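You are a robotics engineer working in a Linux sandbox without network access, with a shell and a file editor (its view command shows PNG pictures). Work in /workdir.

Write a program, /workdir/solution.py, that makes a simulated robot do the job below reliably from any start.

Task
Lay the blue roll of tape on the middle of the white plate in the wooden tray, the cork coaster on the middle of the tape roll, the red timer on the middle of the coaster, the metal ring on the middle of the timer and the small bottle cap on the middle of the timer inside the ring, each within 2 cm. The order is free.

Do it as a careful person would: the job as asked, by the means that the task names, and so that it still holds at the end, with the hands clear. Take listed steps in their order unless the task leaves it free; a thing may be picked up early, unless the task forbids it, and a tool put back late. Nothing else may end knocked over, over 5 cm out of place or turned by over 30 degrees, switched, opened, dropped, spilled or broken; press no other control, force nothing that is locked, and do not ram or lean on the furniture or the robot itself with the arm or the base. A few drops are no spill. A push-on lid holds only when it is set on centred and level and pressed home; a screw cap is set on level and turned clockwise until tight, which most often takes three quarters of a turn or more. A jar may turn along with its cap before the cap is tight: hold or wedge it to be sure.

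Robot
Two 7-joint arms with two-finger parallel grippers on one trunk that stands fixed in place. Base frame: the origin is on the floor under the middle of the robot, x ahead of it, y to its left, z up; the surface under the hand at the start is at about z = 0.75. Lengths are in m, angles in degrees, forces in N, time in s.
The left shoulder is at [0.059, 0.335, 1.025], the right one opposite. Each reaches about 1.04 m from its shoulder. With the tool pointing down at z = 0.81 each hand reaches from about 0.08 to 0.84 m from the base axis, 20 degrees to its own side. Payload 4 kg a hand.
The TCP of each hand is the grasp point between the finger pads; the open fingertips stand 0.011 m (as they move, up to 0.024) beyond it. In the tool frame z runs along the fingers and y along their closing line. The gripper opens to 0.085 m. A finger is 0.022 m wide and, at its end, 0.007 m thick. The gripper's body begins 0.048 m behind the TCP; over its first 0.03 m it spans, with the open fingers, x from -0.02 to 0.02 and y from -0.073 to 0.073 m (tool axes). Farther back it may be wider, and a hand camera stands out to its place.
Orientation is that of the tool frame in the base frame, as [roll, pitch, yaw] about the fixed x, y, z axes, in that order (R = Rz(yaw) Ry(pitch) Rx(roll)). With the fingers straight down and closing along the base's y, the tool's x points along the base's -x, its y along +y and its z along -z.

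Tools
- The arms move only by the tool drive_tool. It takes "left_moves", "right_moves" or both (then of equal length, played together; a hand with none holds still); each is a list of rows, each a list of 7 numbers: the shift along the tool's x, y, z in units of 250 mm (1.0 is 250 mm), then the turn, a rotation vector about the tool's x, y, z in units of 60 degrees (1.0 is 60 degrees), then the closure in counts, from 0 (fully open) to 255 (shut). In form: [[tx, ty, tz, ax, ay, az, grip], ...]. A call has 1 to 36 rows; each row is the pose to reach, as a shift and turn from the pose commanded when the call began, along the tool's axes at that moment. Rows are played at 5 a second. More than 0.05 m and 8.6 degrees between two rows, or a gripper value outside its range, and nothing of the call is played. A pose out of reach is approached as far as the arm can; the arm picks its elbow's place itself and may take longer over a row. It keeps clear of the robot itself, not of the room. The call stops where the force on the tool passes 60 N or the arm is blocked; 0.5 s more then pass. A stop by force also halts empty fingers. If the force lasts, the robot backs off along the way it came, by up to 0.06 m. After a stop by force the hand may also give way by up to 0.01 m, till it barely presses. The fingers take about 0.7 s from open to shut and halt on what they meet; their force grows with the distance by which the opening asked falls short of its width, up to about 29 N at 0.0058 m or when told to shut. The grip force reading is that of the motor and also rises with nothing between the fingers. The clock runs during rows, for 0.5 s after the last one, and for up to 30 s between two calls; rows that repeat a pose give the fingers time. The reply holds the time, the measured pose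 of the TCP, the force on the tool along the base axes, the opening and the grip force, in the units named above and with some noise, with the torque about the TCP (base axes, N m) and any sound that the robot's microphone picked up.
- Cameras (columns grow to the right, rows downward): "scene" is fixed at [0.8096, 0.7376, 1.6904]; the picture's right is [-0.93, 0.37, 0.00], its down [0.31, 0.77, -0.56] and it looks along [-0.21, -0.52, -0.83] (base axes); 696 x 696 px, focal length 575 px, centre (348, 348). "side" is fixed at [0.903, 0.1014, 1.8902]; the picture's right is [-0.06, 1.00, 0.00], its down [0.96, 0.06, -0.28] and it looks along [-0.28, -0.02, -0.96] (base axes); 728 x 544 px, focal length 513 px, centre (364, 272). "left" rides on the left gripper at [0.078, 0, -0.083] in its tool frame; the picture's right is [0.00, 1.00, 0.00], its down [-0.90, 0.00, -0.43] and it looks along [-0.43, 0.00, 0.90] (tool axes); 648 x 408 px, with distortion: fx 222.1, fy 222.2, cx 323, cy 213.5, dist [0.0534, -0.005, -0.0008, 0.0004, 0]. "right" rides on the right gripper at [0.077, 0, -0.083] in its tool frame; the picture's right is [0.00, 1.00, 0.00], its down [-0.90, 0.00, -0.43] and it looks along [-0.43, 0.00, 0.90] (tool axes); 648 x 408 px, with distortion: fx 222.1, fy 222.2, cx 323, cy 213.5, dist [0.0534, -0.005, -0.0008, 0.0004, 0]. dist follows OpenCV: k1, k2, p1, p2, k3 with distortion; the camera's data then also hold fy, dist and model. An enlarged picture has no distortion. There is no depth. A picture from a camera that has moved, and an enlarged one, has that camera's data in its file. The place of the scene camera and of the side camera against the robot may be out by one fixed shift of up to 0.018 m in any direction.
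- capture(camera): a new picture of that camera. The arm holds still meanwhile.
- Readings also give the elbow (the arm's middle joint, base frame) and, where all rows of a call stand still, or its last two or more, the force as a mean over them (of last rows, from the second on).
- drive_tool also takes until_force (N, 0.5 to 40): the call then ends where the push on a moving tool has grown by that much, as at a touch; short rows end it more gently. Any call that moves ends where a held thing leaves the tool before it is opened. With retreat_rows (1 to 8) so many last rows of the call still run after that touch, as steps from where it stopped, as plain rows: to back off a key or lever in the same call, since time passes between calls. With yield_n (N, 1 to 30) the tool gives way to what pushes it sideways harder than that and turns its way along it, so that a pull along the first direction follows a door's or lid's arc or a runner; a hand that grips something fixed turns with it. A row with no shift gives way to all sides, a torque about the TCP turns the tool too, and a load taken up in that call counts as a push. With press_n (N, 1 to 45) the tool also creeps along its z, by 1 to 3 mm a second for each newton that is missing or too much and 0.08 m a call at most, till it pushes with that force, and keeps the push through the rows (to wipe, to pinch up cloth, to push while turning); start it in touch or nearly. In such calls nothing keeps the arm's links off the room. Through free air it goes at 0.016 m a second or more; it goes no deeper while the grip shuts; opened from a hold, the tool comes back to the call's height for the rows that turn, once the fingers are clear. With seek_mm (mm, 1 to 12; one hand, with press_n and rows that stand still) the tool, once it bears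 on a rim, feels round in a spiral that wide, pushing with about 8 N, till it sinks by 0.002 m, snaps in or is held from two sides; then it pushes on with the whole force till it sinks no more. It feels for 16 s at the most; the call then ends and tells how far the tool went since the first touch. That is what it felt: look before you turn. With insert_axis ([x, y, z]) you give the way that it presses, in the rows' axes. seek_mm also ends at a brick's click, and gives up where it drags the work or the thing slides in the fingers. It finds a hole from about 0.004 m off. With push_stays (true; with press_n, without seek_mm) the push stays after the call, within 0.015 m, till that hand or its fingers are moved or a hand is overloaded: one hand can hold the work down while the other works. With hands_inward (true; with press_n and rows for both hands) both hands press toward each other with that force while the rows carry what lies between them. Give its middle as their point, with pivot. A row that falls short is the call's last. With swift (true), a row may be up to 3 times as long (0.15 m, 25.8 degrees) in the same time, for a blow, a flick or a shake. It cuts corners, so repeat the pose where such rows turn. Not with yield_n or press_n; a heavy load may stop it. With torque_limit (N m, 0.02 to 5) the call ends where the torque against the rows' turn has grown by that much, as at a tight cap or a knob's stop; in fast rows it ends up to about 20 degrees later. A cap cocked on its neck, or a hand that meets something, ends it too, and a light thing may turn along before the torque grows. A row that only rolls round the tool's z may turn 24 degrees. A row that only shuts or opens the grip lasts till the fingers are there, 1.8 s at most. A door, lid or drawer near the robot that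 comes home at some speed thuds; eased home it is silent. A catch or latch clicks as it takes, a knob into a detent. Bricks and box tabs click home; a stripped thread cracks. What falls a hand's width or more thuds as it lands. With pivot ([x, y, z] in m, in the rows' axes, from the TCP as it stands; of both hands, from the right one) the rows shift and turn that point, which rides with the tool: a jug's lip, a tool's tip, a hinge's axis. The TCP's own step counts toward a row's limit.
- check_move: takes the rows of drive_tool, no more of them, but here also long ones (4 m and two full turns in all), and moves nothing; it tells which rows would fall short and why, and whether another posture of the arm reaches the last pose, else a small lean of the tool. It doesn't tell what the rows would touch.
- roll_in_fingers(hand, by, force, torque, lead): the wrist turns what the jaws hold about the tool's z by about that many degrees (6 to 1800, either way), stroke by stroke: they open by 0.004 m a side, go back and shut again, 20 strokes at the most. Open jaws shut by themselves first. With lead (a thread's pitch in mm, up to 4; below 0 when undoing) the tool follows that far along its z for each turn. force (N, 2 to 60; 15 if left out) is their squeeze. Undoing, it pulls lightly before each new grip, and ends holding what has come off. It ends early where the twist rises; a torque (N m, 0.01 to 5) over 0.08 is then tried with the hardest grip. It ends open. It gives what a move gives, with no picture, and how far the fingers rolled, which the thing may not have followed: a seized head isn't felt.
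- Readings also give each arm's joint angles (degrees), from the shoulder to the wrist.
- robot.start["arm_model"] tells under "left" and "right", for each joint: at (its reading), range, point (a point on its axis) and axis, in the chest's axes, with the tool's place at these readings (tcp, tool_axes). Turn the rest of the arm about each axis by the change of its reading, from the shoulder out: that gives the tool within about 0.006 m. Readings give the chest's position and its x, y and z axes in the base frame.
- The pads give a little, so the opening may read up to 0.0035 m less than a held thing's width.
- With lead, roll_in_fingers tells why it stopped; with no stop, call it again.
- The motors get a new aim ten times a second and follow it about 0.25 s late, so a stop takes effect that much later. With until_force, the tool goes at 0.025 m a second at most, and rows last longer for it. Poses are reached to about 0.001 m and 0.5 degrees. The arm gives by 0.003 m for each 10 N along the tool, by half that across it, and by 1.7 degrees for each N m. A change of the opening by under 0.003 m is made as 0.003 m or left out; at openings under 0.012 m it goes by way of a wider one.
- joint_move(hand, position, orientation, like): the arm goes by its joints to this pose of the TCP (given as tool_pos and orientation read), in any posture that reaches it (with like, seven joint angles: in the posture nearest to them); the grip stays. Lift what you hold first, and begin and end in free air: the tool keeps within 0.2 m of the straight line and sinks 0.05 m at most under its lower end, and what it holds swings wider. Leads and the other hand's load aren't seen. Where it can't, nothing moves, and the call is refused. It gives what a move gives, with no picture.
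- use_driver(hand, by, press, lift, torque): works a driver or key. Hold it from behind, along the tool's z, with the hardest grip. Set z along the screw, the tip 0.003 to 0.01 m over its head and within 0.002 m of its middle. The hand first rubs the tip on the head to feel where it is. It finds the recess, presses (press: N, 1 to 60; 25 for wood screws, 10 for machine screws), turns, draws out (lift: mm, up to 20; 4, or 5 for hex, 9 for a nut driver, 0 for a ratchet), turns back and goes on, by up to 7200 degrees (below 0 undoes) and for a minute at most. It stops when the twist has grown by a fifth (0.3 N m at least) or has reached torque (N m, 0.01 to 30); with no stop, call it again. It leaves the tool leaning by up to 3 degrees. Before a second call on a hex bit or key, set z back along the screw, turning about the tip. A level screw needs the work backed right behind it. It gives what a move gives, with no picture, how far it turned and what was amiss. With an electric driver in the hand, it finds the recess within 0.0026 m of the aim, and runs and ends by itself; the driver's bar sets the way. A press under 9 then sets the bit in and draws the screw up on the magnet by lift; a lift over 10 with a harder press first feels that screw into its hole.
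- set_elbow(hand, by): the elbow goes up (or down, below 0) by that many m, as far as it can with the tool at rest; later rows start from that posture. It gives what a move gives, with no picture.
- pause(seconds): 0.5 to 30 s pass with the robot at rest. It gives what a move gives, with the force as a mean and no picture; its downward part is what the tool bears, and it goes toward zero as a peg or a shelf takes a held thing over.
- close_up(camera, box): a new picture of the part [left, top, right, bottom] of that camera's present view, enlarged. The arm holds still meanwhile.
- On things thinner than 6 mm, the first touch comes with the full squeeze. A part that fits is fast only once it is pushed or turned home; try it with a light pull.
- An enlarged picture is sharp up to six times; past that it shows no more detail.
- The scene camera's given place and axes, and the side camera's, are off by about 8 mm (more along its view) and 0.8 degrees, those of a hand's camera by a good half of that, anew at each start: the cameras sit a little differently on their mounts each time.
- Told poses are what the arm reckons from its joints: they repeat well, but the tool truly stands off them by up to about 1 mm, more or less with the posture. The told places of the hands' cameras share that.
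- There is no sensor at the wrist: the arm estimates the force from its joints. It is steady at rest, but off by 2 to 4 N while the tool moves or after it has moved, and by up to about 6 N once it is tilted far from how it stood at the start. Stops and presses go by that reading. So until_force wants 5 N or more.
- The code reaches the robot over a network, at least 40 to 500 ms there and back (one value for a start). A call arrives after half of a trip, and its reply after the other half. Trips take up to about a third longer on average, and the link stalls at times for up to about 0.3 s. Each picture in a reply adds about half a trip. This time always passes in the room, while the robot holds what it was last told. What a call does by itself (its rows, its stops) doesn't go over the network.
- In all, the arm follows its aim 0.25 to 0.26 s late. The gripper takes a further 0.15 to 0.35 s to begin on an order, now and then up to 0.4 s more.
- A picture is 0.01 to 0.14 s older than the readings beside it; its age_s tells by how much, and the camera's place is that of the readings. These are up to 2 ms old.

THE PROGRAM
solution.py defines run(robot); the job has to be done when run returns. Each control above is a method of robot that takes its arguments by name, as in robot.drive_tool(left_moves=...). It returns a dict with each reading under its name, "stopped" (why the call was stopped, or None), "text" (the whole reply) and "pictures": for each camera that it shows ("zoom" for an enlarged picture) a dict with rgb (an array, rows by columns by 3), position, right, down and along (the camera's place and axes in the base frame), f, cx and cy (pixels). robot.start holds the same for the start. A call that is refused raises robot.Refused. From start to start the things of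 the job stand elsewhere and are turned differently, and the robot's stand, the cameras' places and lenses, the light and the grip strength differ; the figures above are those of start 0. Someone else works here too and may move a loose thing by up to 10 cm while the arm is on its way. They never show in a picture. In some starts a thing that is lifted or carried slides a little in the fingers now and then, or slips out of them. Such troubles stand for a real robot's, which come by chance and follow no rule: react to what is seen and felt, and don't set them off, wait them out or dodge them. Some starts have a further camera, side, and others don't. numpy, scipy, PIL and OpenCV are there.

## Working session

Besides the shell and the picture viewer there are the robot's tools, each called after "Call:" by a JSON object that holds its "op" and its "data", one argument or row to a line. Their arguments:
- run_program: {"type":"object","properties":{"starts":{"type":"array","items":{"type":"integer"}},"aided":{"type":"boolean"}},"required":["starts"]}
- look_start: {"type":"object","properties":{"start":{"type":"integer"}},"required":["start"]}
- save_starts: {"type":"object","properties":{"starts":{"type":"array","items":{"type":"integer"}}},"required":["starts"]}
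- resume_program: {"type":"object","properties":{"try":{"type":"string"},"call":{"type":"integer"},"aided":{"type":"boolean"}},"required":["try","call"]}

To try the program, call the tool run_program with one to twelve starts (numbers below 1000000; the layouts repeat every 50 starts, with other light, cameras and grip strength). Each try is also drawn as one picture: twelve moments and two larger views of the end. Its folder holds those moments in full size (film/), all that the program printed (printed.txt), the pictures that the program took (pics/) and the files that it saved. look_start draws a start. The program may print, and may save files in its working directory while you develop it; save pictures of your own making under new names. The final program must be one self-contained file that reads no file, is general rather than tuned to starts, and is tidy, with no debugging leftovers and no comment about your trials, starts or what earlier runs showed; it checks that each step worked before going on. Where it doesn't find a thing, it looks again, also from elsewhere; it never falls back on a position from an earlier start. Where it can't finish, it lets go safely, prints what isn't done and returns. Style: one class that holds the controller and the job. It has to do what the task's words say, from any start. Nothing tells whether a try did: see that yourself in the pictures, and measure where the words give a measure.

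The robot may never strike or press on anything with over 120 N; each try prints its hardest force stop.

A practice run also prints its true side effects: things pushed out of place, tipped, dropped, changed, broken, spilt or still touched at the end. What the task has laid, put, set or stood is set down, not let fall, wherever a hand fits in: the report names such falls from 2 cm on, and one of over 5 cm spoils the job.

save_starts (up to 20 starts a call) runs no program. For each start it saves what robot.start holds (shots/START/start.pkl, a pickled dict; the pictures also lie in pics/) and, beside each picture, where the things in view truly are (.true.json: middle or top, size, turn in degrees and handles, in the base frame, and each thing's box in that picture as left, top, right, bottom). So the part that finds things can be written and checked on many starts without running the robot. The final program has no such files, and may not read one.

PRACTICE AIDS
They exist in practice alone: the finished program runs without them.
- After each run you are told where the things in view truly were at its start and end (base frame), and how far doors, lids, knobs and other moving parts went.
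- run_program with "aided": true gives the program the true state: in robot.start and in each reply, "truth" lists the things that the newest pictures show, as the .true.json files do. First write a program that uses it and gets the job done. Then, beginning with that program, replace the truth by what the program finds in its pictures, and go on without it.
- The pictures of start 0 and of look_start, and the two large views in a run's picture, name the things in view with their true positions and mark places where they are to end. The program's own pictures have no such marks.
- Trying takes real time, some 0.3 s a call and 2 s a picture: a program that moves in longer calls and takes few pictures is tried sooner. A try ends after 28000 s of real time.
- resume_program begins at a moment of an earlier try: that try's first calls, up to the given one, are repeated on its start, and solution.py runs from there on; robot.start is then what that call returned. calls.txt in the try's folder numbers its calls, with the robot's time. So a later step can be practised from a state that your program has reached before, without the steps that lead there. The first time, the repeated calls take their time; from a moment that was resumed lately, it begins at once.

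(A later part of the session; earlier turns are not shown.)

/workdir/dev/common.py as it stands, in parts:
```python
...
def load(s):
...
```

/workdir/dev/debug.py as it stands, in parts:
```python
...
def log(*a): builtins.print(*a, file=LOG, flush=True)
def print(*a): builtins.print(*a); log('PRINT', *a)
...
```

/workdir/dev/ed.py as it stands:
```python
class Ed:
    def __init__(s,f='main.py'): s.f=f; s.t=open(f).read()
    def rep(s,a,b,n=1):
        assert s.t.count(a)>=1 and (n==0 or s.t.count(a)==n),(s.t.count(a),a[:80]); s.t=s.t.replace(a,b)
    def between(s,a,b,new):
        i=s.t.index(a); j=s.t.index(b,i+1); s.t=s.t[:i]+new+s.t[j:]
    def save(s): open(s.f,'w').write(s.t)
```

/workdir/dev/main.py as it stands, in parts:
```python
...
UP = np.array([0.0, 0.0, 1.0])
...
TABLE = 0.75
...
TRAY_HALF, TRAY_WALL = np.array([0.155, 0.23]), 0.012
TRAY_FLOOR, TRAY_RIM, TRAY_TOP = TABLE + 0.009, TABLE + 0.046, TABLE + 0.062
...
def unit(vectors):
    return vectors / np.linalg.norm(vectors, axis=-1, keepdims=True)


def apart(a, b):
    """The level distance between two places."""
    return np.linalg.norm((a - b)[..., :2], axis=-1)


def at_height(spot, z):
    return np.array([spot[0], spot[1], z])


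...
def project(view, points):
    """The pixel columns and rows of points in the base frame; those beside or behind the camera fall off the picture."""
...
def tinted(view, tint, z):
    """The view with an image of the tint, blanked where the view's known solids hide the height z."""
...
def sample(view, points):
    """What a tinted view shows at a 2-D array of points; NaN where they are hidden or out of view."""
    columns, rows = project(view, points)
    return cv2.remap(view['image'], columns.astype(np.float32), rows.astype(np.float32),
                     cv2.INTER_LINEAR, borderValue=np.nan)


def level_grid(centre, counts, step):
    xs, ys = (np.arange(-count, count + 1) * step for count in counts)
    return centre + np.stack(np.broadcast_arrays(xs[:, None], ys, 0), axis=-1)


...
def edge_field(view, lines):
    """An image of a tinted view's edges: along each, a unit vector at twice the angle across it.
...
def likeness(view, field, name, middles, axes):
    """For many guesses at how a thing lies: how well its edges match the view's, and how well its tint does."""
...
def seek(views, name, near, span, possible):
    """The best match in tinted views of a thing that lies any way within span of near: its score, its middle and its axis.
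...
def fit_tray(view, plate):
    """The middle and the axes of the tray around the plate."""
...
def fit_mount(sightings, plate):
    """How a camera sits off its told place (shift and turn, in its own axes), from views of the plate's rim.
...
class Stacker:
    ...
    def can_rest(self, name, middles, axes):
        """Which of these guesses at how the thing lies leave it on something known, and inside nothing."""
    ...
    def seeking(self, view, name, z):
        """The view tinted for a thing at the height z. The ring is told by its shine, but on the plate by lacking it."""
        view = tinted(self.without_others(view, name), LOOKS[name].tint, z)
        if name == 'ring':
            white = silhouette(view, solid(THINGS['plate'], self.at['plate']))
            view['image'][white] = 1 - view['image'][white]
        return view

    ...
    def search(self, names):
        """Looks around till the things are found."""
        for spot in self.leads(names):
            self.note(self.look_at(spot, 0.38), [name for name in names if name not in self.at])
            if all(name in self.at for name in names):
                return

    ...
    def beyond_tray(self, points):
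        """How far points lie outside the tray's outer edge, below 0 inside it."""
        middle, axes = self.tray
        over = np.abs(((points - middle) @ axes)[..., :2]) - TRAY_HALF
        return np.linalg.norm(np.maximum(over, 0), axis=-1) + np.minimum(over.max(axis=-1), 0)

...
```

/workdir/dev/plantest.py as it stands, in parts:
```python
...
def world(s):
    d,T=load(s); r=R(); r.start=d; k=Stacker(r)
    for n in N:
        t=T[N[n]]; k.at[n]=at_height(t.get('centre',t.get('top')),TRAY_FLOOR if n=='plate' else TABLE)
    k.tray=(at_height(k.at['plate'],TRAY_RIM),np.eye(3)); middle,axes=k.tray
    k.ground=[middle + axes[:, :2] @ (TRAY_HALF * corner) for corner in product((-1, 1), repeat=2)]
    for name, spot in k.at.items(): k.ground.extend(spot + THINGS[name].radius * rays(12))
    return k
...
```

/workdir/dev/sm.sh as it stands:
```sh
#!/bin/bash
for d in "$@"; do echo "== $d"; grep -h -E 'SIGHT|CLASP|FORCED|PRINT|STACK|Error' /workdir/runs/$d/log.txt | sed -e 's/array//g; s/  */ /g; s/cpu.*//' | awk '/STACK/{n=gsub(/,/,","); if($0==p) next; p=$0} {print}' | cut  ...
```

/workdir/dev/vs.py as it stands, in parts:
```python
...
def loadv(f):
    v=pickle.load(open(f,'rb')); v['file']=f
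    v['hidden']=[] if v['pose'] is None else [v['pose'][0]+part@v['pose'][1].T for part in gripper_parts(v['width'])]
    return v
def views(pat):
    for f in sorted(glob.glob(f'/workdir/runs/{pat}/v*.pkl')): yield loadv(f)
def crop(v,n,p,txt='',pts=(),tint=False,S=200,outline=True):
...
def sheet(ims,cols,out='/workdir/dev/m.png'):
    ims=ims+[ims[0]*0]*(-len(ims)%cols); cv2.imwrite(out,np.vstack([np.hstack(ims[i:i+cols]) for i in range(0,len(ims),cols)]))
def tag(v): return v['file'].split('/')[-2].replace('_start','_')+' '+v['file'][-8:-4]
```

```bash
cd /workdir/dev; ./sm.sh 016_start27 016_start29; grep -n -A3 -B3 'FORCED ring' ../runs/016_start29/log.txt | cut -c1-220
```

```text
== 016_start27
STACK ['plate'] [] 
FORCED tape wall [0.692 0.2417 0.834 ]
PRINT Setback: the tape is not in the fingers
SIGHT tape [0.6894 0.2888 0.8939] -> (([0.6905, 0.2999, 0.7625]), ([0., 0., 1.])) true [0.689 0.301 0.762] 0 err [ 1.5 -1.1 0.5]
STACK ['plate', 'tape'] [1.1] 
STACK ['plate', 'tape', 'coaster'] [0.2, 1.4] 
PRINT Setback: the timer is not in the fingers
STACK ['plate', 'tape', 'coaster'] [0.2, 1.3] 
SIGHT timer [ 0.6405 -0.5119 0.7808] -> (([ 0.5763, -0.4636, 0.7812]), ([0., 0., 1.])) true [ 0.575 -0.465 0.767] 0 err [1.3 1.4 0.2]
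STACK ['plate', 'tape', 'coaster'] [0.2, 0.7] 
FORCED timer wall [ 0.6606 -0.2094 0.834 ]
PRINT Setback: the timer is not in the fingers
STACK ['plate', 'tape', 'coaster'] [0.2, 1.2] 
SIGHT timer [ 0.6575 -0.2099 0.8945] -> (([ 0.6777, -0.1204, 0.7897]), ([ 0.0077, 0.9998, -0.0177])) true [ 0.676 -0.137 0.79 ] 90 err [ 1.6 2.6 -0.1]
CLASP timer ['right'] 0.062 0.08399999999999999 head 90 lean -20 roll 15 [ 0.6754 -0.117 0.7988] land (55, ([-0.0082, -0. , 0.0444]))
STACK ['plate', 'tape', 'coaster'] [0.2, 0.1] 
STACK ['plate', 'tape', 'coaster', 'timer'] [0.2, 0.4, 2.7] 
FORCED cap wall [0.7553 0.2103 0.8529]
PRINT Setback: the cap is not in the fingers
STACK ['plate', 'tape', 'coaster', 'timer'] [0.2, 0.4, 4.0] 
SIGHT cap [0.7486 0.2111 0.9104] -> (([0.7539, 0.1961, 0.7655]), ([0., 0., 1.])) true [0.752 0.197 0.765] 180 err [ 1.9 -0.9 0.5]
STACK ['plate', 'tape', 'coaster', 'timer'] [0.2, 0.4, 4.4] 
SIGHT cap [0.7539 0.1961 0.7655] -> (([0.754 , 0.1957, 0.7655]), ([0., 0., 1.])) true [0.752 0.197 0.765] 180 err [ 2. -1.3 0.5]
CLASP none cap [0.754 0.1957 0.7655] [0. 0. 1.]
SIGHT ring [0.5237 0.1852 0.764 ] -> (([0.5229, 0.1865, 0.764 ]), ([0., 0., 1.])) true [0.522 0.187 0.764] 0 err [ 0.9 -0.5 0. ]
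CLASP ring ['left'] 0.046 0.068 head -15 lean 10 roll 0 [0.5207 0.187 0.7769] land (10, ([-0.0023, -0. , 0.0269]))
STACK ['plate', 'tape', 'coaster', 'timer'] [0.2, 0.4, 4.3] 
SIGHT cap [0.7539 0.1961 0.7655] -> (([0.754 , 0.1959, 0.7655]), ([0., 0., 1.])) true [0.752 0.197 0.765] 180 err [ 2. -1.1 0.5]
CLASP none cap [0.754 0.1959 0.7655] [0. 0. 1.]
PRINT Setback: there is no way to grip the cap
STACK ['plate', 'tape', 'coaster', 'timer'] [0.2, 0.4, 4.4] 
SIGHT cap [0.7539 0.1961 0.7655] -> (([0.7539, 0.196 , 0.7655]), ([0., 0., 1.])) true [0.752 0.197 0.765] 180 err [ 1.9 -1. 0.5]
CLASP none cap [0.7539 0.196 0.7655] [0. 0. 1.]
PRINT Setback: there is no way to grip the cap
SIGHT cap [0.7539 0.1961 0.7655] -> (([0.7539, 0.1961, 0.7655]), ([0., 0., 1.])) true [0.752 0.197 0.765] 180 err [ 1.9 -0.9 0.5]
CLASP none cap [0.7539 0.1961 0.7655] [0. 0. 1.]
PRINT Setback: there is no way to grip the cap
SIGHT cap [0.7539 0.1961 0.7655] -> (([0.754 , 0.1959, 0.7655]), ([0., 0., 1.])) true [0.752 0.197 0.765] 180 err [ 2. -1.1 0.5]
CLASP none cap [0.754 0.1959 0.7655] [0. 0. 1.]
PRINT Setback: there is no way to grip the cap
STACK ['plate', 'tape', 'coaster', 'timer'] [0.2, 0.4, 4.1] 
SIGHT cap [0.7539 0.1961 0.7655] -> (([0.7538, 0.1957, 0.7655]), ([0., 0., 1.])) true [0.752 0.197 0.765] 180 err [ 1.8 -1.3 0.5]
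CLASP none cap [0.7538 0.1957 0.7655] [0. 0. 1.]
PRINT Setback: there is no way to grip the cap
PRINT Not done: cap, ring
== 016_start29
STACK ['plate'] [] 
FORCED tape wall [0.6257 0.301 0.834 ]
PRINT Setback: the tape is not in the fingers
SIGHT tape [0.6251 0.3482 0.8935] -> (([0.63 , 0.2997, 0.798 ]), ([ 0.0178, -0.5077, 0.8614])) true [0.628 0.3 0.798] 30 err [ 2. -0.3 0. ]
CLASP tape ['left'] 0.018 0.039999999999999994 head -90 lean -10 roll 1 [0.5833 0.2967 0.8146] land (20, ([-0.0055, -0.047 , 0.028 ]))
STACK ['plate', 'tape'] [1.0] 
STACK ['plate', 'tape', 'coaster'] [2.5, 1.2] 
FORCED timer wall [ 0.619 -0.0957 0.834 ]
PRINT Setback: the timer is not in the fingers
STACK ['plate', 'tape', 'coaster'] [2.5, 1.0] 
SIGHT timer [ 0.6159 -0.0975 0.8949] -> (([ 0.6201, -0.1503, 0.7815]), ([-0.0163, -0.9999, -0.0032])) true [ 0.622 -0.135 0.781] 90 err [-1.7 -1.3 0.6]
CLASP timer ['right'] 0.062 0.08399999999999999 head 89 lean 50 roll 1 [ 0.6198 -0.1579 0.788 ] land (-30, ([ 0.005 , -0. , 0.0449]))
STACK ['plate', 'tape', 'coaster'] [2.5, 1.4] 
STACK ['plate', 'tape', 'coaster', 'timer'] [2.5, 1.3, 0.3] 
FORCED cap wall [0.7044 0.3338 0.8535]
PRINT Setback: the cap is not in the fingers
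STACK ['plate', 'tape', 'coaster', 'timer'] [2.5, 1.3, 2.5] 
SIGHT cap [0.6974 0.3338 0.9112] -> (([0.7055, 0.3233, 0.7655]), ([0., 0., 1.])) true [0.704 0.324 0.765] 180 err [ 1.5 -0.7 0.5]
STACK ['plate', 'tape', 'coaster', 'timer'] [2.5, 1.3, 2.7] 
SIGHT cap [0.7055 0.3233 0.7655] -> (([0.7056, 0.3228, 0.7655]), ([0., 0., 1.])) true [0.704 0.324 0.765] 180 err [ 1.6 -1.2 0.5]
CLASP cap ['left'] 0.032 0.054 head 90 lean 20 roll 0 [0.7056 0.3146 0.788 ] land (20, ([-0.0082, 0. , 0.029 ]))
STACK ['plate', 'tape', 'coaster', 'timer', 'cap'] [2.5, 1.3, 3.8, 0.8] 
FORCED ring wall [0.5476 0.2985 0.8652]
PRINT Setback: the ring is not in the fingers
STACK ['plate', 'tape', 'coaster', 'timer', 'cap'] [2.5, 1.3, 3.8, 1.0] 
SIGHT ring [0.5419 0.3012 0.9243] -> None true [0.678 0.245 0.782] 90 err None
SIGHT ring [0.799 0.708 0.75 ] -> (([0.9182, 0.5321, 0.7714]), ([0.9936, 0.0003, 0.113 ])) true [0.678 0.245 0.782] 90 err [240.2 287.1 -10.6]
CLASP ring ['left'] 0.046 0.068 head 0 lean 50 roll 0 [0.9081 0.5321 0.7799] land (-25, ([ 0.0056, -0. , 0.0334]))
PRINT Setback: the ring is not in the fingers
SIGHT ring [0.9085 0.5322 0.7814] -> None true [0.678 0.245 0.782] 90 err None
SIGHT ring [0.966 0.286 0.75 ] -> (([0.9898, 0.3005, 0.7861]), ([ 0.9238, -0.0243, 0.3822])) true [0.678 0.245 0.782] 90 err [311.8 55.5 4.1]
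CLASP ring ['left'] 0.046 0.068 head -1 lean 50 roll -1 [0.9797 0.3004 0.7946] land (-30, ([0.0066, 0. , 0.0355]))
PRINT Setback: something is in the way to the ring
STACK ['plate', 'tape', 'coaster', 'timer', 'cap'] [2.5, 1.3, 3.8, 0.9] 
SIGHT ring [0.9085 0.5322 0.7814] -> None true [0.678 0.245 0.782] 90 err None
SIGHT ring [0.956 0.285 0.75 ] -> (([0.9877, 0.3015, 0.7896]), ([ 0.9239, -0.0548, 0.3788])) true [0.678 0.245 0.782] 90 err [309.7 56.5 7.6]
CLASP ring ['left'] 0.046 0.068 head -2 lean 50 roll -3 [0.9776 0.3014 0.798 ] land (-30, ([ 0.0066, -0. , 0.0355]))
PRINT Setback: something is in the way to the ring
STACK ['plate', 'tape', 'coaster', 'timer', 'cap'] [2.5, 1.3, 3.8, 0.8] 
SIGHT ring [0.9085 0.5322 0.7814] -> None true [0.678 0.245 0.782] 90 err None
SIGHT ring [0.966 0.253 0.75 ] -> (([0.9896, 0.3003, 0.7866]), ([ 0.9205, -0.034 , 0.3894])) true [0.678 0.245 0.782] 90 err [311.6 55.3 4.6]
CLASP ring ['left'] 0.046 0.068 head -14 lean 50 roll 26 [0.9719 0.3121 0.8017] land (-30, ([0.0131, 0. , 0.0474]))
PRINT Setback: the arm cannot follow the way planned for the ring
STACK ['plate', 'tape', 'coaster', 'timer', 'cap'] [2.5, 1.3, 3.8, 0.9] 
SIGHT ring [0.9085 0.5322 0.7814] -> None true [0.678 0.245 0.782] 90 err None
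SIGHT ring [0.799 0.708 0.75 ] -> None true [0.678 0.245 0.782] 90 err None
SIGHT ring [0.974 0.41 0.75 ] -> (([0.9878, 0.3051, 0.7914]), ([ 0.921 , -0.0386, 0.3876])) true [0.678 0.245 0.782] 90 err [309.8 60.1 9.4]
CLASP ring ['left'] 0.046 0.068 head -1 lean 50 roll -2 [0.9777 0.3051 0.7998] land (-30, ([ 0.0066, -0. , 0.0356]))
PRINT Setback: something is in the way to the ring
PRINT Not done: ring
373-  #334 753 bring/set_jaws l [0.5418, 0.3009, 0.8942] J[-15, 23, -10, 121, -49, 16, 78] F[-0.6, -0.8, 0.4] w0.0703  
374-  #335 754 bring/shift l [0.5415, 0.3014, 0.9245] J[-11, 19, -4, 119, -43, 22, 71] F[-1.6, -0.9, 1.0] w0.0703  
375-  #336 757 bring/set_jaws l [0.5415, 0.3016, 0.9242] J[-11, 19, -4, 119, -43, 22, 71] F[-1.6, -0.9, 1.0] w0.006  
376:FORCED ring wall [0.5476 0.2985 0.8652]
377-PRINT Setback: the ring is not in the fingers
378-  #337 759 release/set_jaws l [0.5415, 0.3016, 0.9242] J[-11, 19, -4, 119, -43, 22, 71] F[-1.6, -0.9, 1.1] w0.0696  
379-  #338 760 rise/shift l [0.5415, 0.3013, 0.9505] J[-8, 16, -1, 117, -38, 27, 65] F[-0.4, 0.2, -0.8] w0.0696  
```

View /workdir/runs/016_start29/film.png

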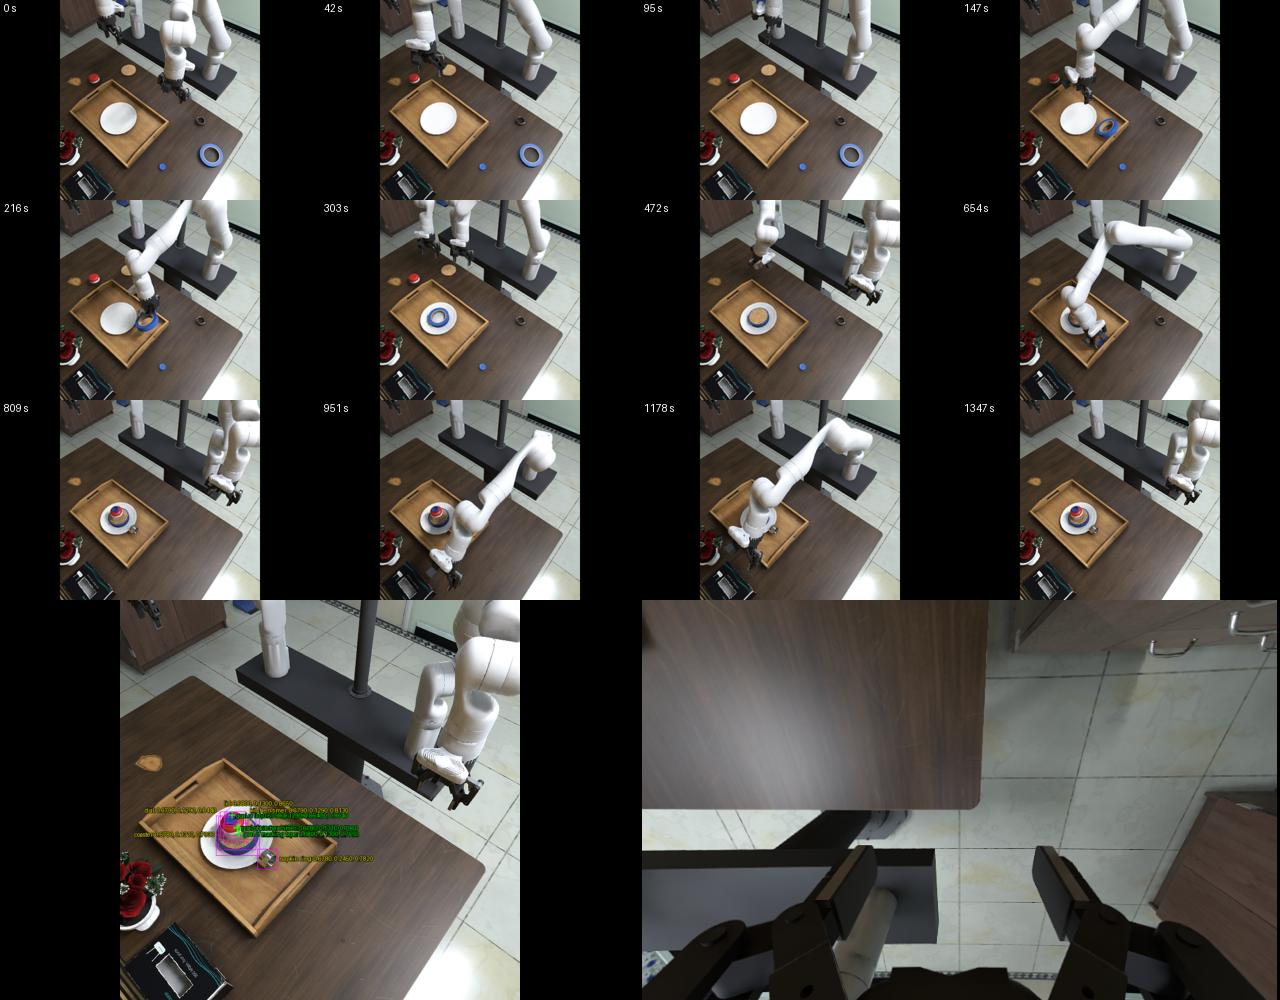

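```bash
cd /workdir/dev; grep -n -E 'seek|SIGHT|SURVEY' ../runs/016_start29/log.txt | tail -42 | cut -c1-200; grep -E 'SURVEY' ../runs/016_start27/log.txt; cat f4.py; cat vs.py
```

```text
81:SIGHT tape [0.6251 0.3482 0.8935] -> (array([0.63  , 0.2997, 0.798 ]), array([ 0.0178, -0.5077,  0.8614])) true [0.628 0.3   0.798] 30 err [ 2.  -0.3  0. ]
199:     seek 0.52 [ 0.6227 -0.1517  0.7814] [-0.0067 -1.      0.0059]
209:     seek 0.51 [ 0.6201 -0.1503  0.7815] [-0.0163 -0.9999 -0.0032]
211:SIGHT timer [ 0.6159 -0.0975  0.8949] -> (array([ 0.6201, -0.1503,  0.7815]), array([-0.0163, -0.9999, -0.0032])) true [ 0.622 -0.135  0.781] 90 err [-1.7 -1.3  0.6]
288:     seek 0.48 [0.7053 0.3244 0.7678] [ 0.1113 -0.3636  0.9249]
297:     seek 0.44 [0.7049 0.3248 0.7669] [ 0.2323 -0.2308  0.9449]
299:SIGHT cap [0.6974 0.3338 0.9112] -> (array([0.7055, 0.3233, 0.7655]), array([0., 0., 1.])) true [0.704 0.324 0.765] 180 err [ 1.5 -0.7  0.5]
313:     seek 0.43 [0.7054 0.3239 0.7696] [ 0.2122  0.2848 -0.9348]
315:SIGHT cap [0.7055 0.3233 0.7655] -> (array([0.7056, 0.3228, 0.7655]), array([0., 0., 1.])) true [0.704 0.324 0.765] 180 err [ 1.6 -1.2  0.5]
389:     seek 0.32 [0.6335 0.1526 0.8232] [ 0.281  -0.7439 -0.6063]
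398:     seek 0.25 [0.6455 0.1488 0.8113] [-0.9372  0.3069 -0.1656]
399:SIGHT ring [0.5419 0.3012 0.9243] -> None true [0.678 0.245 0.782] 90 err None
406:     seek 0.37 [0.9152 0.5328 0.7723] [ 0.9699 -0.0089  0.2435]
415:     seek 0.45 [0.9182 0.5321 0.7714] [-0.9936 -0.0003 -0.113 ]
417:SIGHT ring [0.799 0.708 0.75 ] -> (array([0.9182, 0.5321, 0.7714]), array([0.9936, 0.0003, 0.113 ])) true [0.678 0.245 0.782] 90 err [240.2 287.1 -10.6]
440:     seek 0.41 [0.9257 0.6397 0.7705] [-0.9894  0.1006 -0.1046]
449:     seek 0.31 [0.926  0.6397 0.7702] [-0.9922  0.0947 -0.0816]
450:SIGHT ring [0.9085 0.5322 0.7814] -> None true [0.678 0.245 0.782] 90 err None
456:     seek 0.53 [0.9866 0.3049 0.7893] [-0.9361  0.0412 -0.3493]
465:     seek 0.48 [0.9898 0.3005 0.7861] [ 0.9238 -0.0243  0.3822]
467:SIGHT ring [0.966 0.286 0.75 ] -> (array([0.9898, 0.3005, 0.7861]), array([ 0.9238, -0.0243,  0.3822])) true [0.678 0.245 0.782] 90 err [311.8  55.5   4.1]
490:     seek 0.40 [0.9259 0.6397 0.7705] [-0.9913  0.0797 -0.1052]
499:     seek 0.31 [0.9261 0.6399 0.7703] [-0.9957  0.074  -0.0554]
500:SIGHT ring [0.9085 0.5322 0.7814] -> None true [0.678 0.245 0.782] 90 err None
506:     seek 0.50 [0.9874 0.3078 0.7912] [ 0.9247 -0.0327  0.3793]
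515:     seek 0.47 [0.9877 0.3015 0.7896] [ 0.9239 -0.0548  0.3788]
517:SIGHT ring [0.956 0.285 0.75 ] -> (array([0.9877, 0.3015, 0.7896]), array([ 0.9239, -0.0548,  0.3788])) true [0.678 0.245 0.782] 90 err [309.7  56.5   7.6]
539:     seek 0.39 [0.9259 0.6396 0.7703] [-0.9922  0.098  -0.0771]
548:     seek 0.33 [0.9261 0.6395 0.7705] [-0.9923  0.0998 -0.0731]
549:SIGHT ring [0.9085 0.5322 0.7814] -> None true [0.678 0.245 0.782] 90 err None
556:     seek 0.44 [0.9873 0.3094 0.7873] [-0.9431  0.0516 -0.3285]
565:     seek 0.52 [0.9896 0.3003 0.7866] [ 0.9205 -0.034   0.3894]
567:SIGHT ring [0.966 0.253 0.75 ] -> (array([0.9896, 0.3003, 0.7866]), array([ 0.9205, -0.034 ,  0.3894])) true [0.678 0.245 0.782] 90 err [311.6  55.3   4.6]
587:     seek 0.37 [0.918  0.5514 0.7737] [-0.9915  0.077  -0.1049]
596:     seek 0.32 [0.9197 0.5522 0.7743] [ 0.9936 -0.1087  0.0316]
597:SIGHT ring [0.9085 0.5322 0.7814] -> None true [0.678 0.245 0.782] 90 err None
604:     seek 0.33 [0.9155 0.5562 0.7719] [-0.9606  0.1136 -0.2537]
613:     seek 0.35 [0.9187 0.5519 0.7724] [ 0.9916 -0.0893  0.0934]
614:SIGHT ring [0.799 0.708 0.75 ] -> None true [0.678 0.245 0.782] 90 err None
620:     seek 0.45 [0.9859 0.2898 0.7913] [-0.9324  0.0545 -0.3573]
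629:     seek 0.51 [0.9878 0.3051 0.7914] [-0.921   0.0386 -0.3876]
631:SIGHT ring [0.974 0.41  0.75 ] -> (array([0.9878, 0.3051, 0.7914]), array([ 0.921 , -0.0386,  0.3876])) true [0.678 0.245 0.782] 90 err [309.8  60.1   9.4]
SURVEY {'plate': array([0.7308, 0.0041, 0.759 ]), 'tape': array([0.6696, 0.3777, 0.75  ]), 'cap': array([0.7705, 0.3523, 0.75  ]), 'ring': array([0.5228, 0.1875, 0.75  ]), 'coaster': array([ 0.4978, -0.1258,  0.75  ]), 'timer': array([ 0.6433, -0.5119,  0.75  ])} tray [ 0.7308 -0.0049  0.796 ] 1.0
from vs import *
from plantest import world
from fall import cases,DZ
import time,re,sys
np.set_printoptions(precision=1,suppress=True,linewidth=170)
def sets(which):
    for r,n,sel in cases():
        if n in which: yield int(r),n,[sel[1]]+sel[3:][:1]+sel[4:][-1:]
    for d in sorted(glob.glob('/workdir/runs/01[2-9]_*')):
        s=int(d.split('start')[-1]); grp=[]; seen={}
        for v in views(d.split('/')[-1]):
            if 'sight' not in v['who']: grp=[]; continue
            grp.append(v)
            if len(grp)==3:
                n=[m for m in ORDER if m not in v['at']][:1]; g,grp=grp,[]
                if not n or n[0] not in which: continue
                n=n[0]; T=v['T'][n]
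                if T is None or apart(T,v['position'])>.2: continue
                key=(n,tuple(T.round(2))); seen[key]=seen.get(key,0)+1
                if seen[key]<=1: yield s,n,g
def test(which):
  rng=np.random.default_rng(1)
  for s,n,sel in sets(which):
    T=sel[0]['T'][n]+UP*DZ[n]
    K=world(s); K.at={o:p for o,p in sel[0]['at'].items() if o!=n}
    use=[K.seeking(v,n,.815) for v in sel]
    t0=time.time()
    sc,c,a=seek(use,n,at_height(T+rng.uniform(-.08,.08,3),.815),np.array([.2,.2,.065]),K.can_rest); o='%.2f %3.0f'%(sc,1e3*np.linalg.norm(c-a*.014*(n=='timer')-T))
    fs,fc,_=seek(use,n,at_height(T,.815),np.array([.2,.2,.065]),lambda n,m,a:K.can_rest(n,m,a)&(apart(m,T)>2*THINGS[n].radius))
    use=[K.seeking(v,n,T[2]) for v in sel]
    sc,c,a=seek(use,n,at_height(T,np.clip(T[2],.77,.86))+.005,np.array([.02,.02,.02]),K.can_rest)
    print(tag(sel[0]),n,o,'F%.2f'%fs,'(%.0f %.0f)'%tuple(fc[:2]*100) if fs>.3 else '','| %.2f'%sc,'e%.0f'%np.linalg.norm((c-a*.014*(n=='timer')-T)*1e3),'t%.0f'%np.degrees(np.arccos(a[2])),sel[0]['tilt'][n],flush=True)
if __name__=='__main__':
    for x in sys.argv[2:]: exec(x,main.__dict__)
    test(sys.argv[1].split(','))
import pickle,glob,sys,importlib
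import main; from main import *
np.set_printoptions(precision=1,suppress=True,linewidth=170)
def loadv(f):
    v=pickle.load(open(f,'rb')); v['file']=f
    v['hidden']=[] if v['pose'] is None else [v['pose'][0]+part@v['pose'][1].T for part in gripper_parts(v['width'])]
    return v
def views(pat):
    for f in sorted(glob.glob(f'/workdir/runs/{pat}/v*.pkl')): yield loadv(f)
def crop(v,n,p,txt='',pts=(),tint=False,S=200,outline=True):
    th=THINGS[n]; c=np.array(project(v,p+UP*th.height*.7)); rad=th.radius*1.7*v['f']/np.linalg.norm(p+UP*th.height*.7-v['position'])
    s=S/2/rad; A=np.array([[s,0,S/2-s*c[0]],[0,s,S/2-s*c[1]]])
    src=(255*(v['rgb'][:,:,::-1]/255.)**.7).astype('u1')
    if tint:
        t=tinted(v,th.tint,p[2]+th.outline[0][1])['image']; t0=t[int(max(c[1]-rad,0)):int(c[1]+rad),int(max(c[0]-rad,0)):int(c[0]+rad)]
        src=cv2.cvtColor(np.nan_to_num(np.clip((t-np.nanmin(t0))/(np.nanmax(t0)-np.nanmin(t0)),0,1)*215+40).astype('u1'),cv2.COLOR_GRAY2BGR)
    im=cv2.warpAffine(src,A,(S,S),flags=cv2.INTER_CUBIC)
    def dots(P,col):
        if len(P):
            for u,w in zip(*project(v,P)): cv2.circle(im,(int(round(s*u+A[0,2])),int(round(s*w+A[1,2]))),0,col,1)
    if outline and not tint:
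        for r,h in th.outline: dots(p+rays(40)*r+UP*h,(0,255,0))
    dots(pts,(0,255,255) if not tint else (0,0,255))
    for i,l in enumerate(txt.split('\n')): cv2.putText(im,l,(2,12+13*i),0,.4,(255,255,0),1)
    return im
def sheet(ims,cols,out='/workdir/dev/m.png'):
    ims=ims+[ims[0]*0]*(-len(ims)%cols); cv2.imwrite(out,np.vstack([np.hstack(ims[i:i+cols]) for i in range(0,len(ims),cols)]))
def tag(v): return v['file'].split('/')[-2].replace('_start','_')+' '+v['file'][-8:-4]
```

```bash
cd /workdir/dev; python3 - <<'E'
import glob,re,numpy as np
for f in sorted(glob.glob('/workdir/runs/01[0-9]_*/log.txt')):
    for l in open(f):
        if l.startswith('SURVEY'):
            p=np.array(eval(re.search(r"'plate': array\((\[.*?\])\)",l).group(1))); t=np.array(re.search(r"tray \[(.*?)\] (\S+)",l).group(1).split(),float)
            print(f.split('/')[-2],((t-p)[:2]*1e3).round(0),l.split()[-1][:5],end=' | ')
E
cat > q1.py <<'E'
from vs import *
ims=[]
for v in views('016_start29'):
    if 'sight' in v['who'] and 'ring' not in v['at'] and len(ims)<6:
        T=v['T']['ring']
        ims.append(crop(v,'ring',T,tag(v),S=300,outline=False))
sheet(ims,3)
E
python3 q1.py
```

```text
010_start1 [-3.  3.] 0.0 | 010_start13 [0. 3.] 1.0 | 010_start14 [-6.  3.] 0.0 | 010_start24 [-3. -3.] 0.0 | 010_start32 [ 0. -3.] 1.0 | 010_start37 [-3.  3.] 1.0 | 010_start6 [0. 3.] 1.0 | 010_start8 [-3.  3.] 0.0 | 011_start10 [-3.  6.] 0.0 | 011_start2 [-3.  3.] 1.0 | 011_start3 [ 0. -6.] 1.0 | 011_start4 [-3.  3.] 1.0 | 011_start5 [ 0. -3.] 1.0 | 011_start7 [ 0. -3.] 1.0 | 012_start11 [ 0. -9.] 1.0 | 012_start12 [-3. -6.] 0.0 | 012_start4 [ 0. -9.] 1.0 | 012_start5 [-3. -6.] 0.0 | 013_start11 [0. 6.] 1.0 | 013_start12 [-3. -9.] 0.0 | 013_start15 [ 0. -9.] 1.0 | 013_start4 [ 0. -9.] 1.0 | 014_start16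 [-3.  6.] 0.0 | 014_start18 [ -3. -54.] 0.0 | 014_start19 [-3. -9.] 0.0 | 014_start20 [-3.  6.] -1.0 | 014_start21 [-3. -6.] 0.0 | 014_start24 [-3. -6.] 0.0 | 014_start32 [-3. -9.] 0.0 | 014_start37 [-3. -9.] 1.0 | 015_start22 [-3. -6.] 0.0 | 015_start23 [-3.  9.] 1.0 | 015_start25 [ 3. -9.] 0.0 | 015_start26 [-3. -6.] 0.0 | 016_start15 [-3.  6.] 0.0 | 016_start27 [ 0. -9.] 1.0 | 016_start28 [ 0. -9.] -1.0 | 016_start29 [  0. -12.] -1.0 | 
```

View /workdir/dev/m.png

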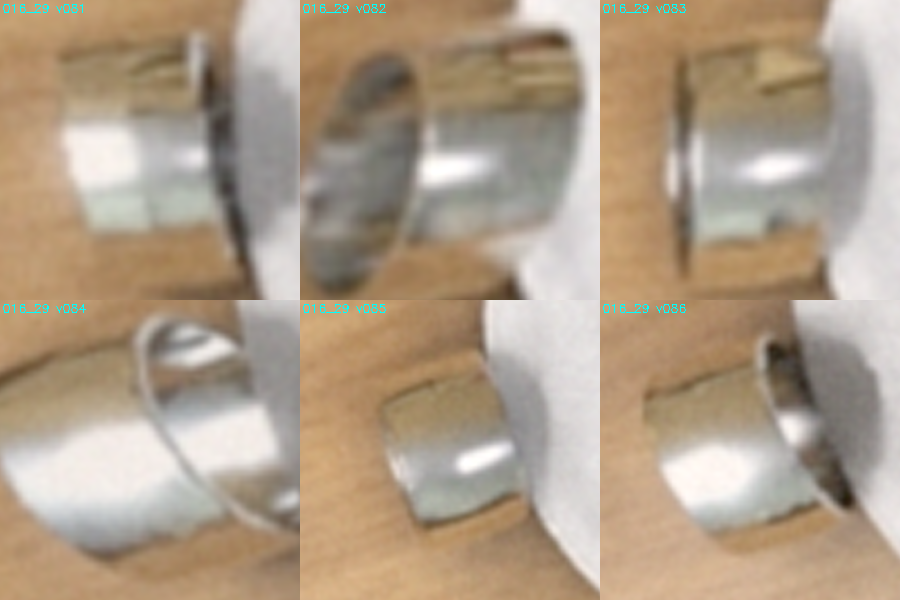

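```bash
cd /workdir/dev; cat > t2.py <<'E'
from vs import *
import os
def trayviews():
    if os.path.exists('tray.pk'): return pickle.load(open('tray.pk','rb'))
    out=[]
    for d in sorted(glob.glob('/workdir/runs/01[1-9]_*')):
        last=None
        for f in sorted(glob.glob(d+'/v*.pkl'))[:20]:
            v=loadv(f)
            if v['who'].endswith('survey') : out.append(v); break
    pickle.dump(out,open('tray.pk','wb')); return out
if __name__=='__main__':
    ims=[]
    for v in trayviews():
        p=v['at']['plate']; m,a=fit_tray(v,p); e=((m-p)[:2]*1e3).round(0)
        print(tag(v)[:-5],e,round(np.degrees(np.arctan2(a[1,0],a[0,0]))),end=' | ')
        if np.abs(e).max()>float(sys.argv[1]) and len(ims)<4:
            im=v['rgb'][:,:,::-1].copy()
            for k,side,al in product((0,1),(-1,1),np.linspace(-1,1,20)):
                P=m+a@(side*TRAY_HALF[k]*np.eye(3)[k]+al*TRAY_HALF[1-k]*np.eye(3)[1-k])
                u,w=project(v,P); cv2.circle(im,(int(u),int(w)),1,(0,255,0),-1)
            ims.append(im)
    if ims: sheet(ims,2)
E
python3 t2.py 10
```

```text
011_10 [-3.  6.] 0 | 011_2 [ 0. -9.] 1 | 011_3 [-3.  6.] 0 | 011_4 [ 0. -9.] 1 | 011_5 [-3. -6.] 0 | 011_7 [ 0. -9.] 1 | 012_11 [ 0. -9.] 1 | 012_12 [-3. -6.] 0 | 012_4 [ 0. -9.] 1 | 012_5 [-3. -6.] 0 | 013_11 [0. 6.] 1 | 013_12 [-3. -9.] 0 | 013_15 [ 0. -9.] 1 | 013_4 [ 0. -9.] 1 | 014_16 [-3.  6.] 0 | 014_18 [ -3. -54.] 0 | 014_19 [-3. -9.] 0 | 014_20 [-3.  6.] -1 | 014_21 [-3. -6.] 0 | 014_24 [-3. -6.] 0 | 014_32 [-3. -9.] 0 | 014_37 [-3. -9.] 1 | 015_22 [-3. -6.] 0 | 015_23 [-3.  9.] 1 | 015_25 [ 3. -9.] 0 | 015_26 [-3. -6.] 0 | 016_15 [-3.  6.] 0 | 016_27 [ 0. -9.] 1 | 016_28 [ 0. -9.] -1 | 016_29 [  0. -12.] -1 | 
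```

View /workdir/dev/m.png

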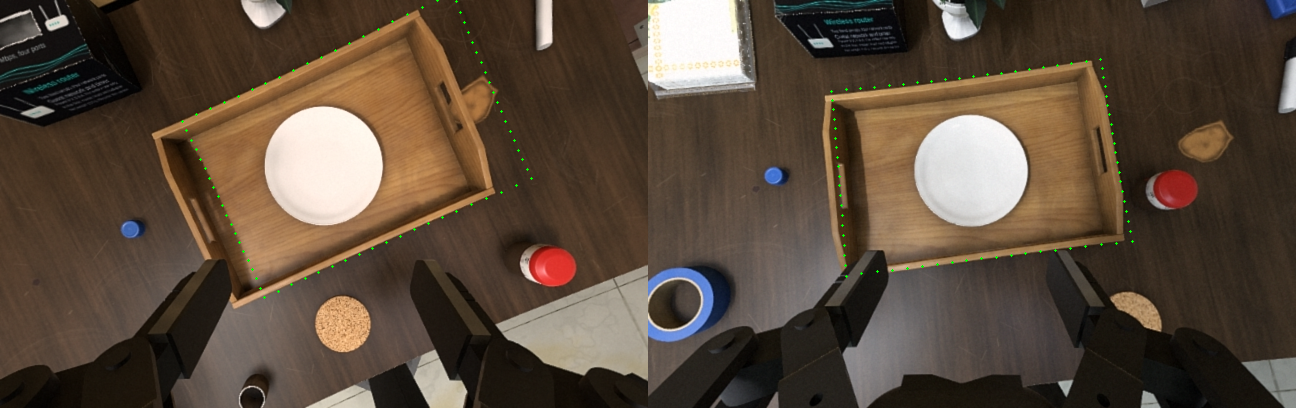

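```bash
cd /workdir/dev; python3 - <<'E'
from ed import Ed
e=Ed()
e.between("def fit_tray(view, plate):","def fit_mount(",'''def fit_tray(view, plate):
    """The middle and the axes of the tray around the plate."""
    edges = [(side * TRAY_HALF[k] * np.eye(3)[k] + along * TRAY_HALF[1 - k] * np.eye(3)[1 - k], side * np.eye(3)[k])
             for k, side, along in product((0, 1), (-1, 1), np.linspace(-0.95, 0.95, 12))]
    feet, outward = np.array(edges).transpose(1, 0, 2)
    tops = feet + (wall_top(feet[:, 0]) - TABLE)[:, None] * UP
    view, middle, yaw = tinted(view, 'tan', TRAY_RIM), at_height(plate, TABLE), 0
    for count, step, band, turns in ((15, 0.008, 0.008, np.arange(-90, 90, 3)), (6, 0.0015, 0.003, np.linspace(-3, 3, 13))):
        middles, matches = level_grid(middle, (count, count), step).reshape(-1, 1, 3), []
        for turn in yaw + turns:
            axes = Rotation.from_euler('z', turn, degrees=True).as_matrix()
            inside, *outside = (sample(view, middles + (edge + sign * band * outward) @ axes.T)
                                for edge, sign in ((tops, -1), (tops, 1), (feet, 1)))
            score = np.nansum(np.clip(inside - np.minimum(*outside), 0, 1), axis=1) - apart(middles[:, 0], plate) / 0.02
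            matches.append((score.max(), turn, middles[score.argmax(), 0]))
        _, yaw, middle = max(matches, key=lambda match: match[0])
    return middle, Rotation.from_euler('z', yaw, degrees=True).as_matrix()


''')
e.rep('''def stack_level(name):''','''def wall_top(across):
    """The height of the tray's wall at this distance from its long middle line; the ends rise to handles."""
    return np.interp(np.abs(across), [0.08, TRAY_HALF[0] - TRAY_WALL], [TRAY_TOP, TRAY_RIM])


def stack_level(name):''')
e.rep('''        across = np.abs((points - self.tray[0]) @ self.tray[1][:, 0])
        solids = [(np.abs(self.beyond_tray(points) + TRAY_WALL / 2) - TRAY_WALL / 2,
                   np.interp(across, [0.08, TRAY_HALF[0] - TRAY_WALL], [TRAY_TOP, TRAY_RIM]))]
''','''        across = (points - self.tray[0]) @ self.tray[1][:, 0]
        solids = [(np.abs(self.beyond_tray(points) + TRAY_WALL / 2) - TRAY_WALL / 2, wall_top(across))]
''')
e.save()
E
time python3 t2.py 0
```

```text
011_10 [0. 0.] 0 | 011_2 [0. 0.] 0 | 011_3 [0. 0.] 0 | 011_4 [0. 2.] 0 | 011_5 [0. 0.] 0 | 011_7 [0. 0.] 0 | 012_11 [0. 0.] 0 | 012_12 [0. 0.] 0 | 012_4 [0. 1.] 0 | 012_5 [0. 0.] 0 | 013_11 [0. 0.] 0 | 013_12 [0. 0.] 0 | 013_15 [0. 2.] 0 | 013_4 [0. 2.] 0 | 014_16 [0. 2.] 0 | 014_18 [0. 2.] 0 | 014_19 [0. 0.] 0 | 014_20 [0. 0.] 0 | 014_21 [0. 0.] 0 | 014_24 [0. 0.] 0 | 014_32 [0. 0.] 0 | 014_37 [-1.  0.] 0 | 015_22 [0. 0.] 0 | 015_23 [-1.  0.] 0 | 015_25 [-3. -2.] 0 | 015_26 [1. 2.] 0 | 016_15 [0. 0.] 0 | 016_27 [0. 2.] 0 | 016_28 [-1.  2.] 0 | 016_29 [0. 0.] 0 | 
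real	0m10.199s
user	0m10.180s
sys	0m0.171s
```

View /workdir/dev/m.png

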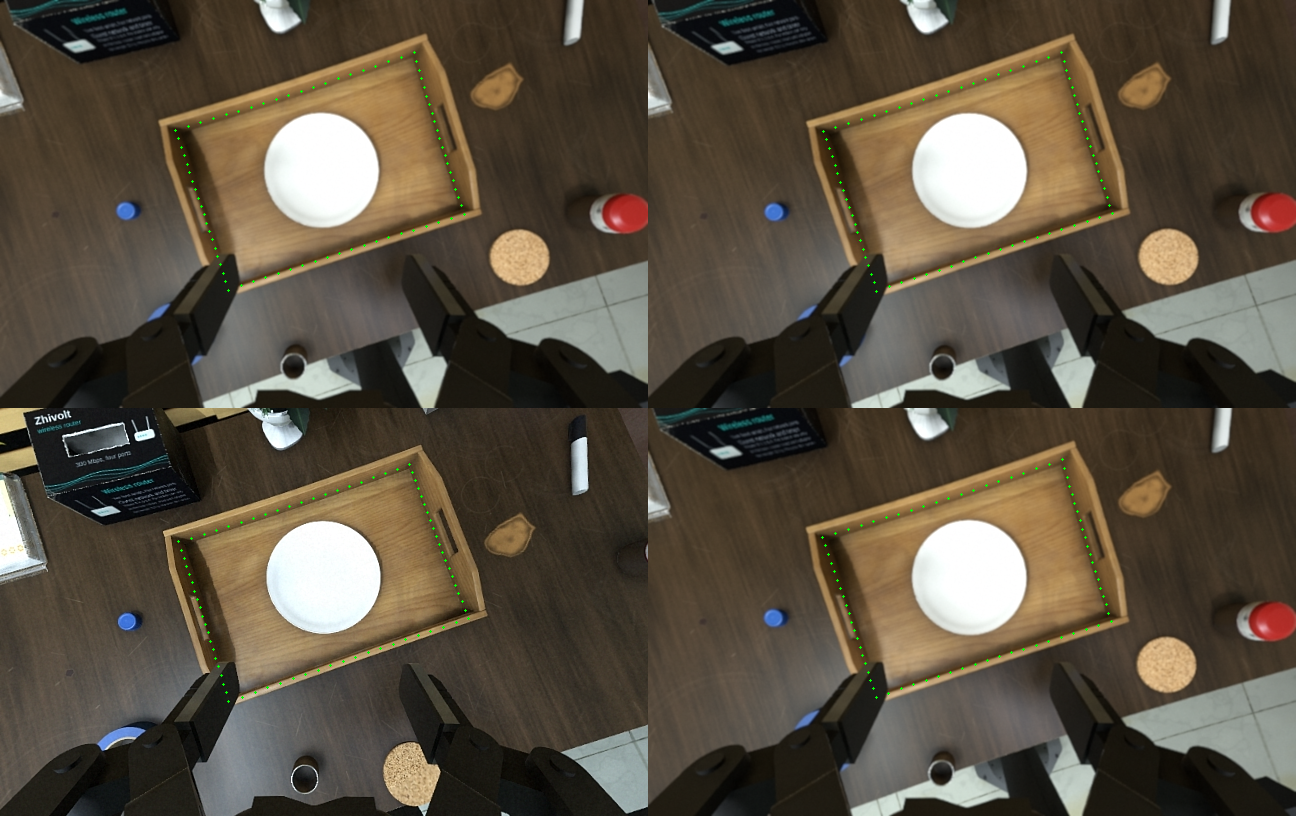

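```bash
cd /workdir/dev; cat > q2.py <<'E'
from t2 import *
rng=np.random.default_rng(0)
for v in trayviews()[::2]:
    p=v['at']['plate']; o=np.r_[rng.uniform(-.04,.04),rng.uniform(-.1,.1),0]; m,a=fit_tray(v,p+o); print(((m-p)[:2]*1e3).round(0),end=' ')
print()
from plantest import world
sel=[v for v in views('016_start29') if 'sight' in v['who'] and 'ring' not in v['at']][:3]
n='ring'; T=sel[0]['T'][n]+UP*.014
K=world(29); K.at={o:p for o,p in sel[0]['at'].items() if o!=n}
np.set_printoptions(precision=3)
use=[K.seeking(v,n,.815) for v in sel]
print(T,seek(use,n,T+.003,np.array([.02,.02,.02]),K.can_rest))
print(T,seek(use,n,T+.003,np.array([.02,.02,.02]),lambda n,m,a:np.ones(len(m),bool)))
for v in use:
    for a in ([0,1,0.02],[0,1,-0.02]):
        A=unit(np.array([a])); print(likeness(v,edge_field(v,True),n,T[None],A),K.can_rest(n,T[None],A))
ims=[]
for v in use:
    w=dict(v,rgb=np.dstack([np.nan_to_num(np.clip(v['image'],0,1))*255]*3)); ims.append(crop(w,'ring',T-UP*.014,S=300,outline=False))
sheet(ims,3)
E
python3 q2.py
```

```text
[-0.  2.] [0. 1.] [1. 1.] [-1.  1.] [-2.  2.] [-0.  1.] [-0.  1.] [-1.  2.] [0. 0.] [-0. -1.] [-1.  0.] [-1.  0.] [-3. -1.] [-0.  2.] [-1.  2.] 
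[0.678 0.245 0.782] (np.float64(0.39012594138165796), array([0.679, 0.244, 0.781]), array([ 0.009, -1.   , -0.005]))
[0.678 0.245 0.782] (np.float64(0.38766876311607484), array([0.678, 0.244, 0.781]), array([-0.008,  1.   ,  0.011]))
(array([0.3]), array([0.314])) [ True]
(array([0.288]), array([0.325])) [ True]
(array([0.347]), array([0.34])) [ True]
(array([0.364]), array([0.329])) [ True]
(array([0.386]), array([0.302])) [ True]
(array([0.342]), array([0.347])) [ True]
```

View /workdir/dev/m.png

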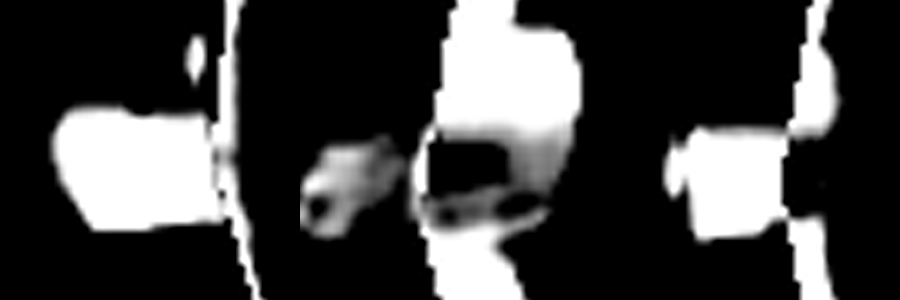

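```bash
cd /workdir/dev; cat > q3.py <<'E'
from vs import *
def novelty(before, after):
    shades = [np.log(cv2.GaussianBlur(view['rgb'].astype(np.float32), (0, 0), 1) + 20) for view in (before, after)]
    change = shades[1] - shades[0]
    return np.abs(change - np.median(change, axis=(0, 1))).max(axis=2)
ims=[]
for d in sorted(glob.glob('/workdir/runs/01[2-9]_*')):
    L=[v for v in views(d.split('/')[-1]) if v['camera'] in('side','scene')]
    print(d[-12:],[(v['camera'],v['id'],v['who'].split('/')[0]) for v in L][:7])
    for cam in ('side','scene'):
        A=[v for v in L if v['camera']==cam]
        if len(A)>1 and A[0]['id']<20 and A[-1]['id']>30:
            c=novelty(A[0],A[-1]); im=cv2.cvtColor(np.clip(c*400,0,255).astype('u1'),cv2.COLOR_GRAY2BGR)
            for n,T in A[-1]['T'].items():
                if T is not None and n not in A[-1]['at']: u,w=project(A[-1],T+UP*.01); cv2.circle(im,(int(u),int(w)),25,(0,255,0),1)
            cv2.putText(im,tag(A[-1]),(5,20),0,.6,(0,255,255),1); ims.append(cv2.resize(im,(500,440),interpolation=cv2.INTER_AREA))
sheet(ims[:6],3)
E
python3 q3.py
```

```text
/012_start11 [('side', 1, 'survey'), ('side', 12, 'survey')]
/012_start12 [('side', 1, 'survey'), ('side', 12, 'survey')]
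s/012_start4 [('side', 1, 'survey'), ('side', 12, 'survey')]
s/012_start5 [('side', 1, 'survey'), ('side', 12, 'survey'), ('side', 85, 'transfer')]
/013_start11 [('side', 1, 'survey'), ('side', 12, 'survey')]
/013_start12 [('side', 1, 'survey'), ('side', 12, 'survey'), ('side', 78, 'transfer'), ('scene', 85, 'transfer')]
/013_start15 [('side', 1, 'survey'), ('side', 12, 'survey'), ('side', 84, 'transfer'), ('scene', 91, 'transfer'), ('side', 123, 'transfer'), ('scene', 130, 'transfer'), ('side', 164, 'transfer')]
s/013_start4 [('side', 1, 'survey'), ('side', 12, 'survey')]
/014_start16 [('side', 1, 'survey'), ('side', 12, 'survey')]
/014_start18 [('side', 1, 'survey'), ('side', 12, 'survey')]
/014_start19 [('side', 1, 'survey'), ('side', 12, 'survey')]
/014_start20 [('side', 1, 'survey'), ('side', 12, 'survey')]
/014_start21 [('side', 1, 'survey'), ('side', 12, 'survey')]
/014_start24 [('side', 1, 'survey'), ('side', 12, 'survey')]
/014_start32 [('side', 1, 'survey'), ('side', 12, 'survey')]
/014_start37 [('side', 1, 'survey'), ('side', 12, 'survey')]
/015_start22 [('side', 1, 'survey'), ('side', 12, 'survey'), ('side', 76, 'transfer'), ('scene', 83, 'transfer'), ('side', 156, 'transfer'), ('scene', 163, 'transfer'), ('side', 226, 'transfer')]
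/015_start23 [('side', 1, 'survey'), ('side', 12, 'survey')]
/015_start25 [('side', 1, 'survey'), ('side', 12, 'survey')]
/015_start26 [('side', 1, 'survey'), ('side', 12, 'survey'), ('side', 53, 'transfer'), ('scene', 60, 'transfer'), ('side', 95, 'transfer'), ('scene', 102, 'transfer'), ('side', 137, 'transfer')]
/016_start15 [('side', 1, 'survey'), ('side', 12, 'survey')]
/016_start27 [('side', 1, 'survey'), ('side', 12, 'survey')]
/016_start28 [('side', 1, 'survey'), ('side', 12, 'survey')]
/016_start29 [('side', 1, 'survey'), ('side', 12, 'survey'), ('side', 87, 'find'), ('side', 102, 'find'), ('side', 117, 'find'), ('side', 132, 'find'), ('side', 147, 'find')]
```

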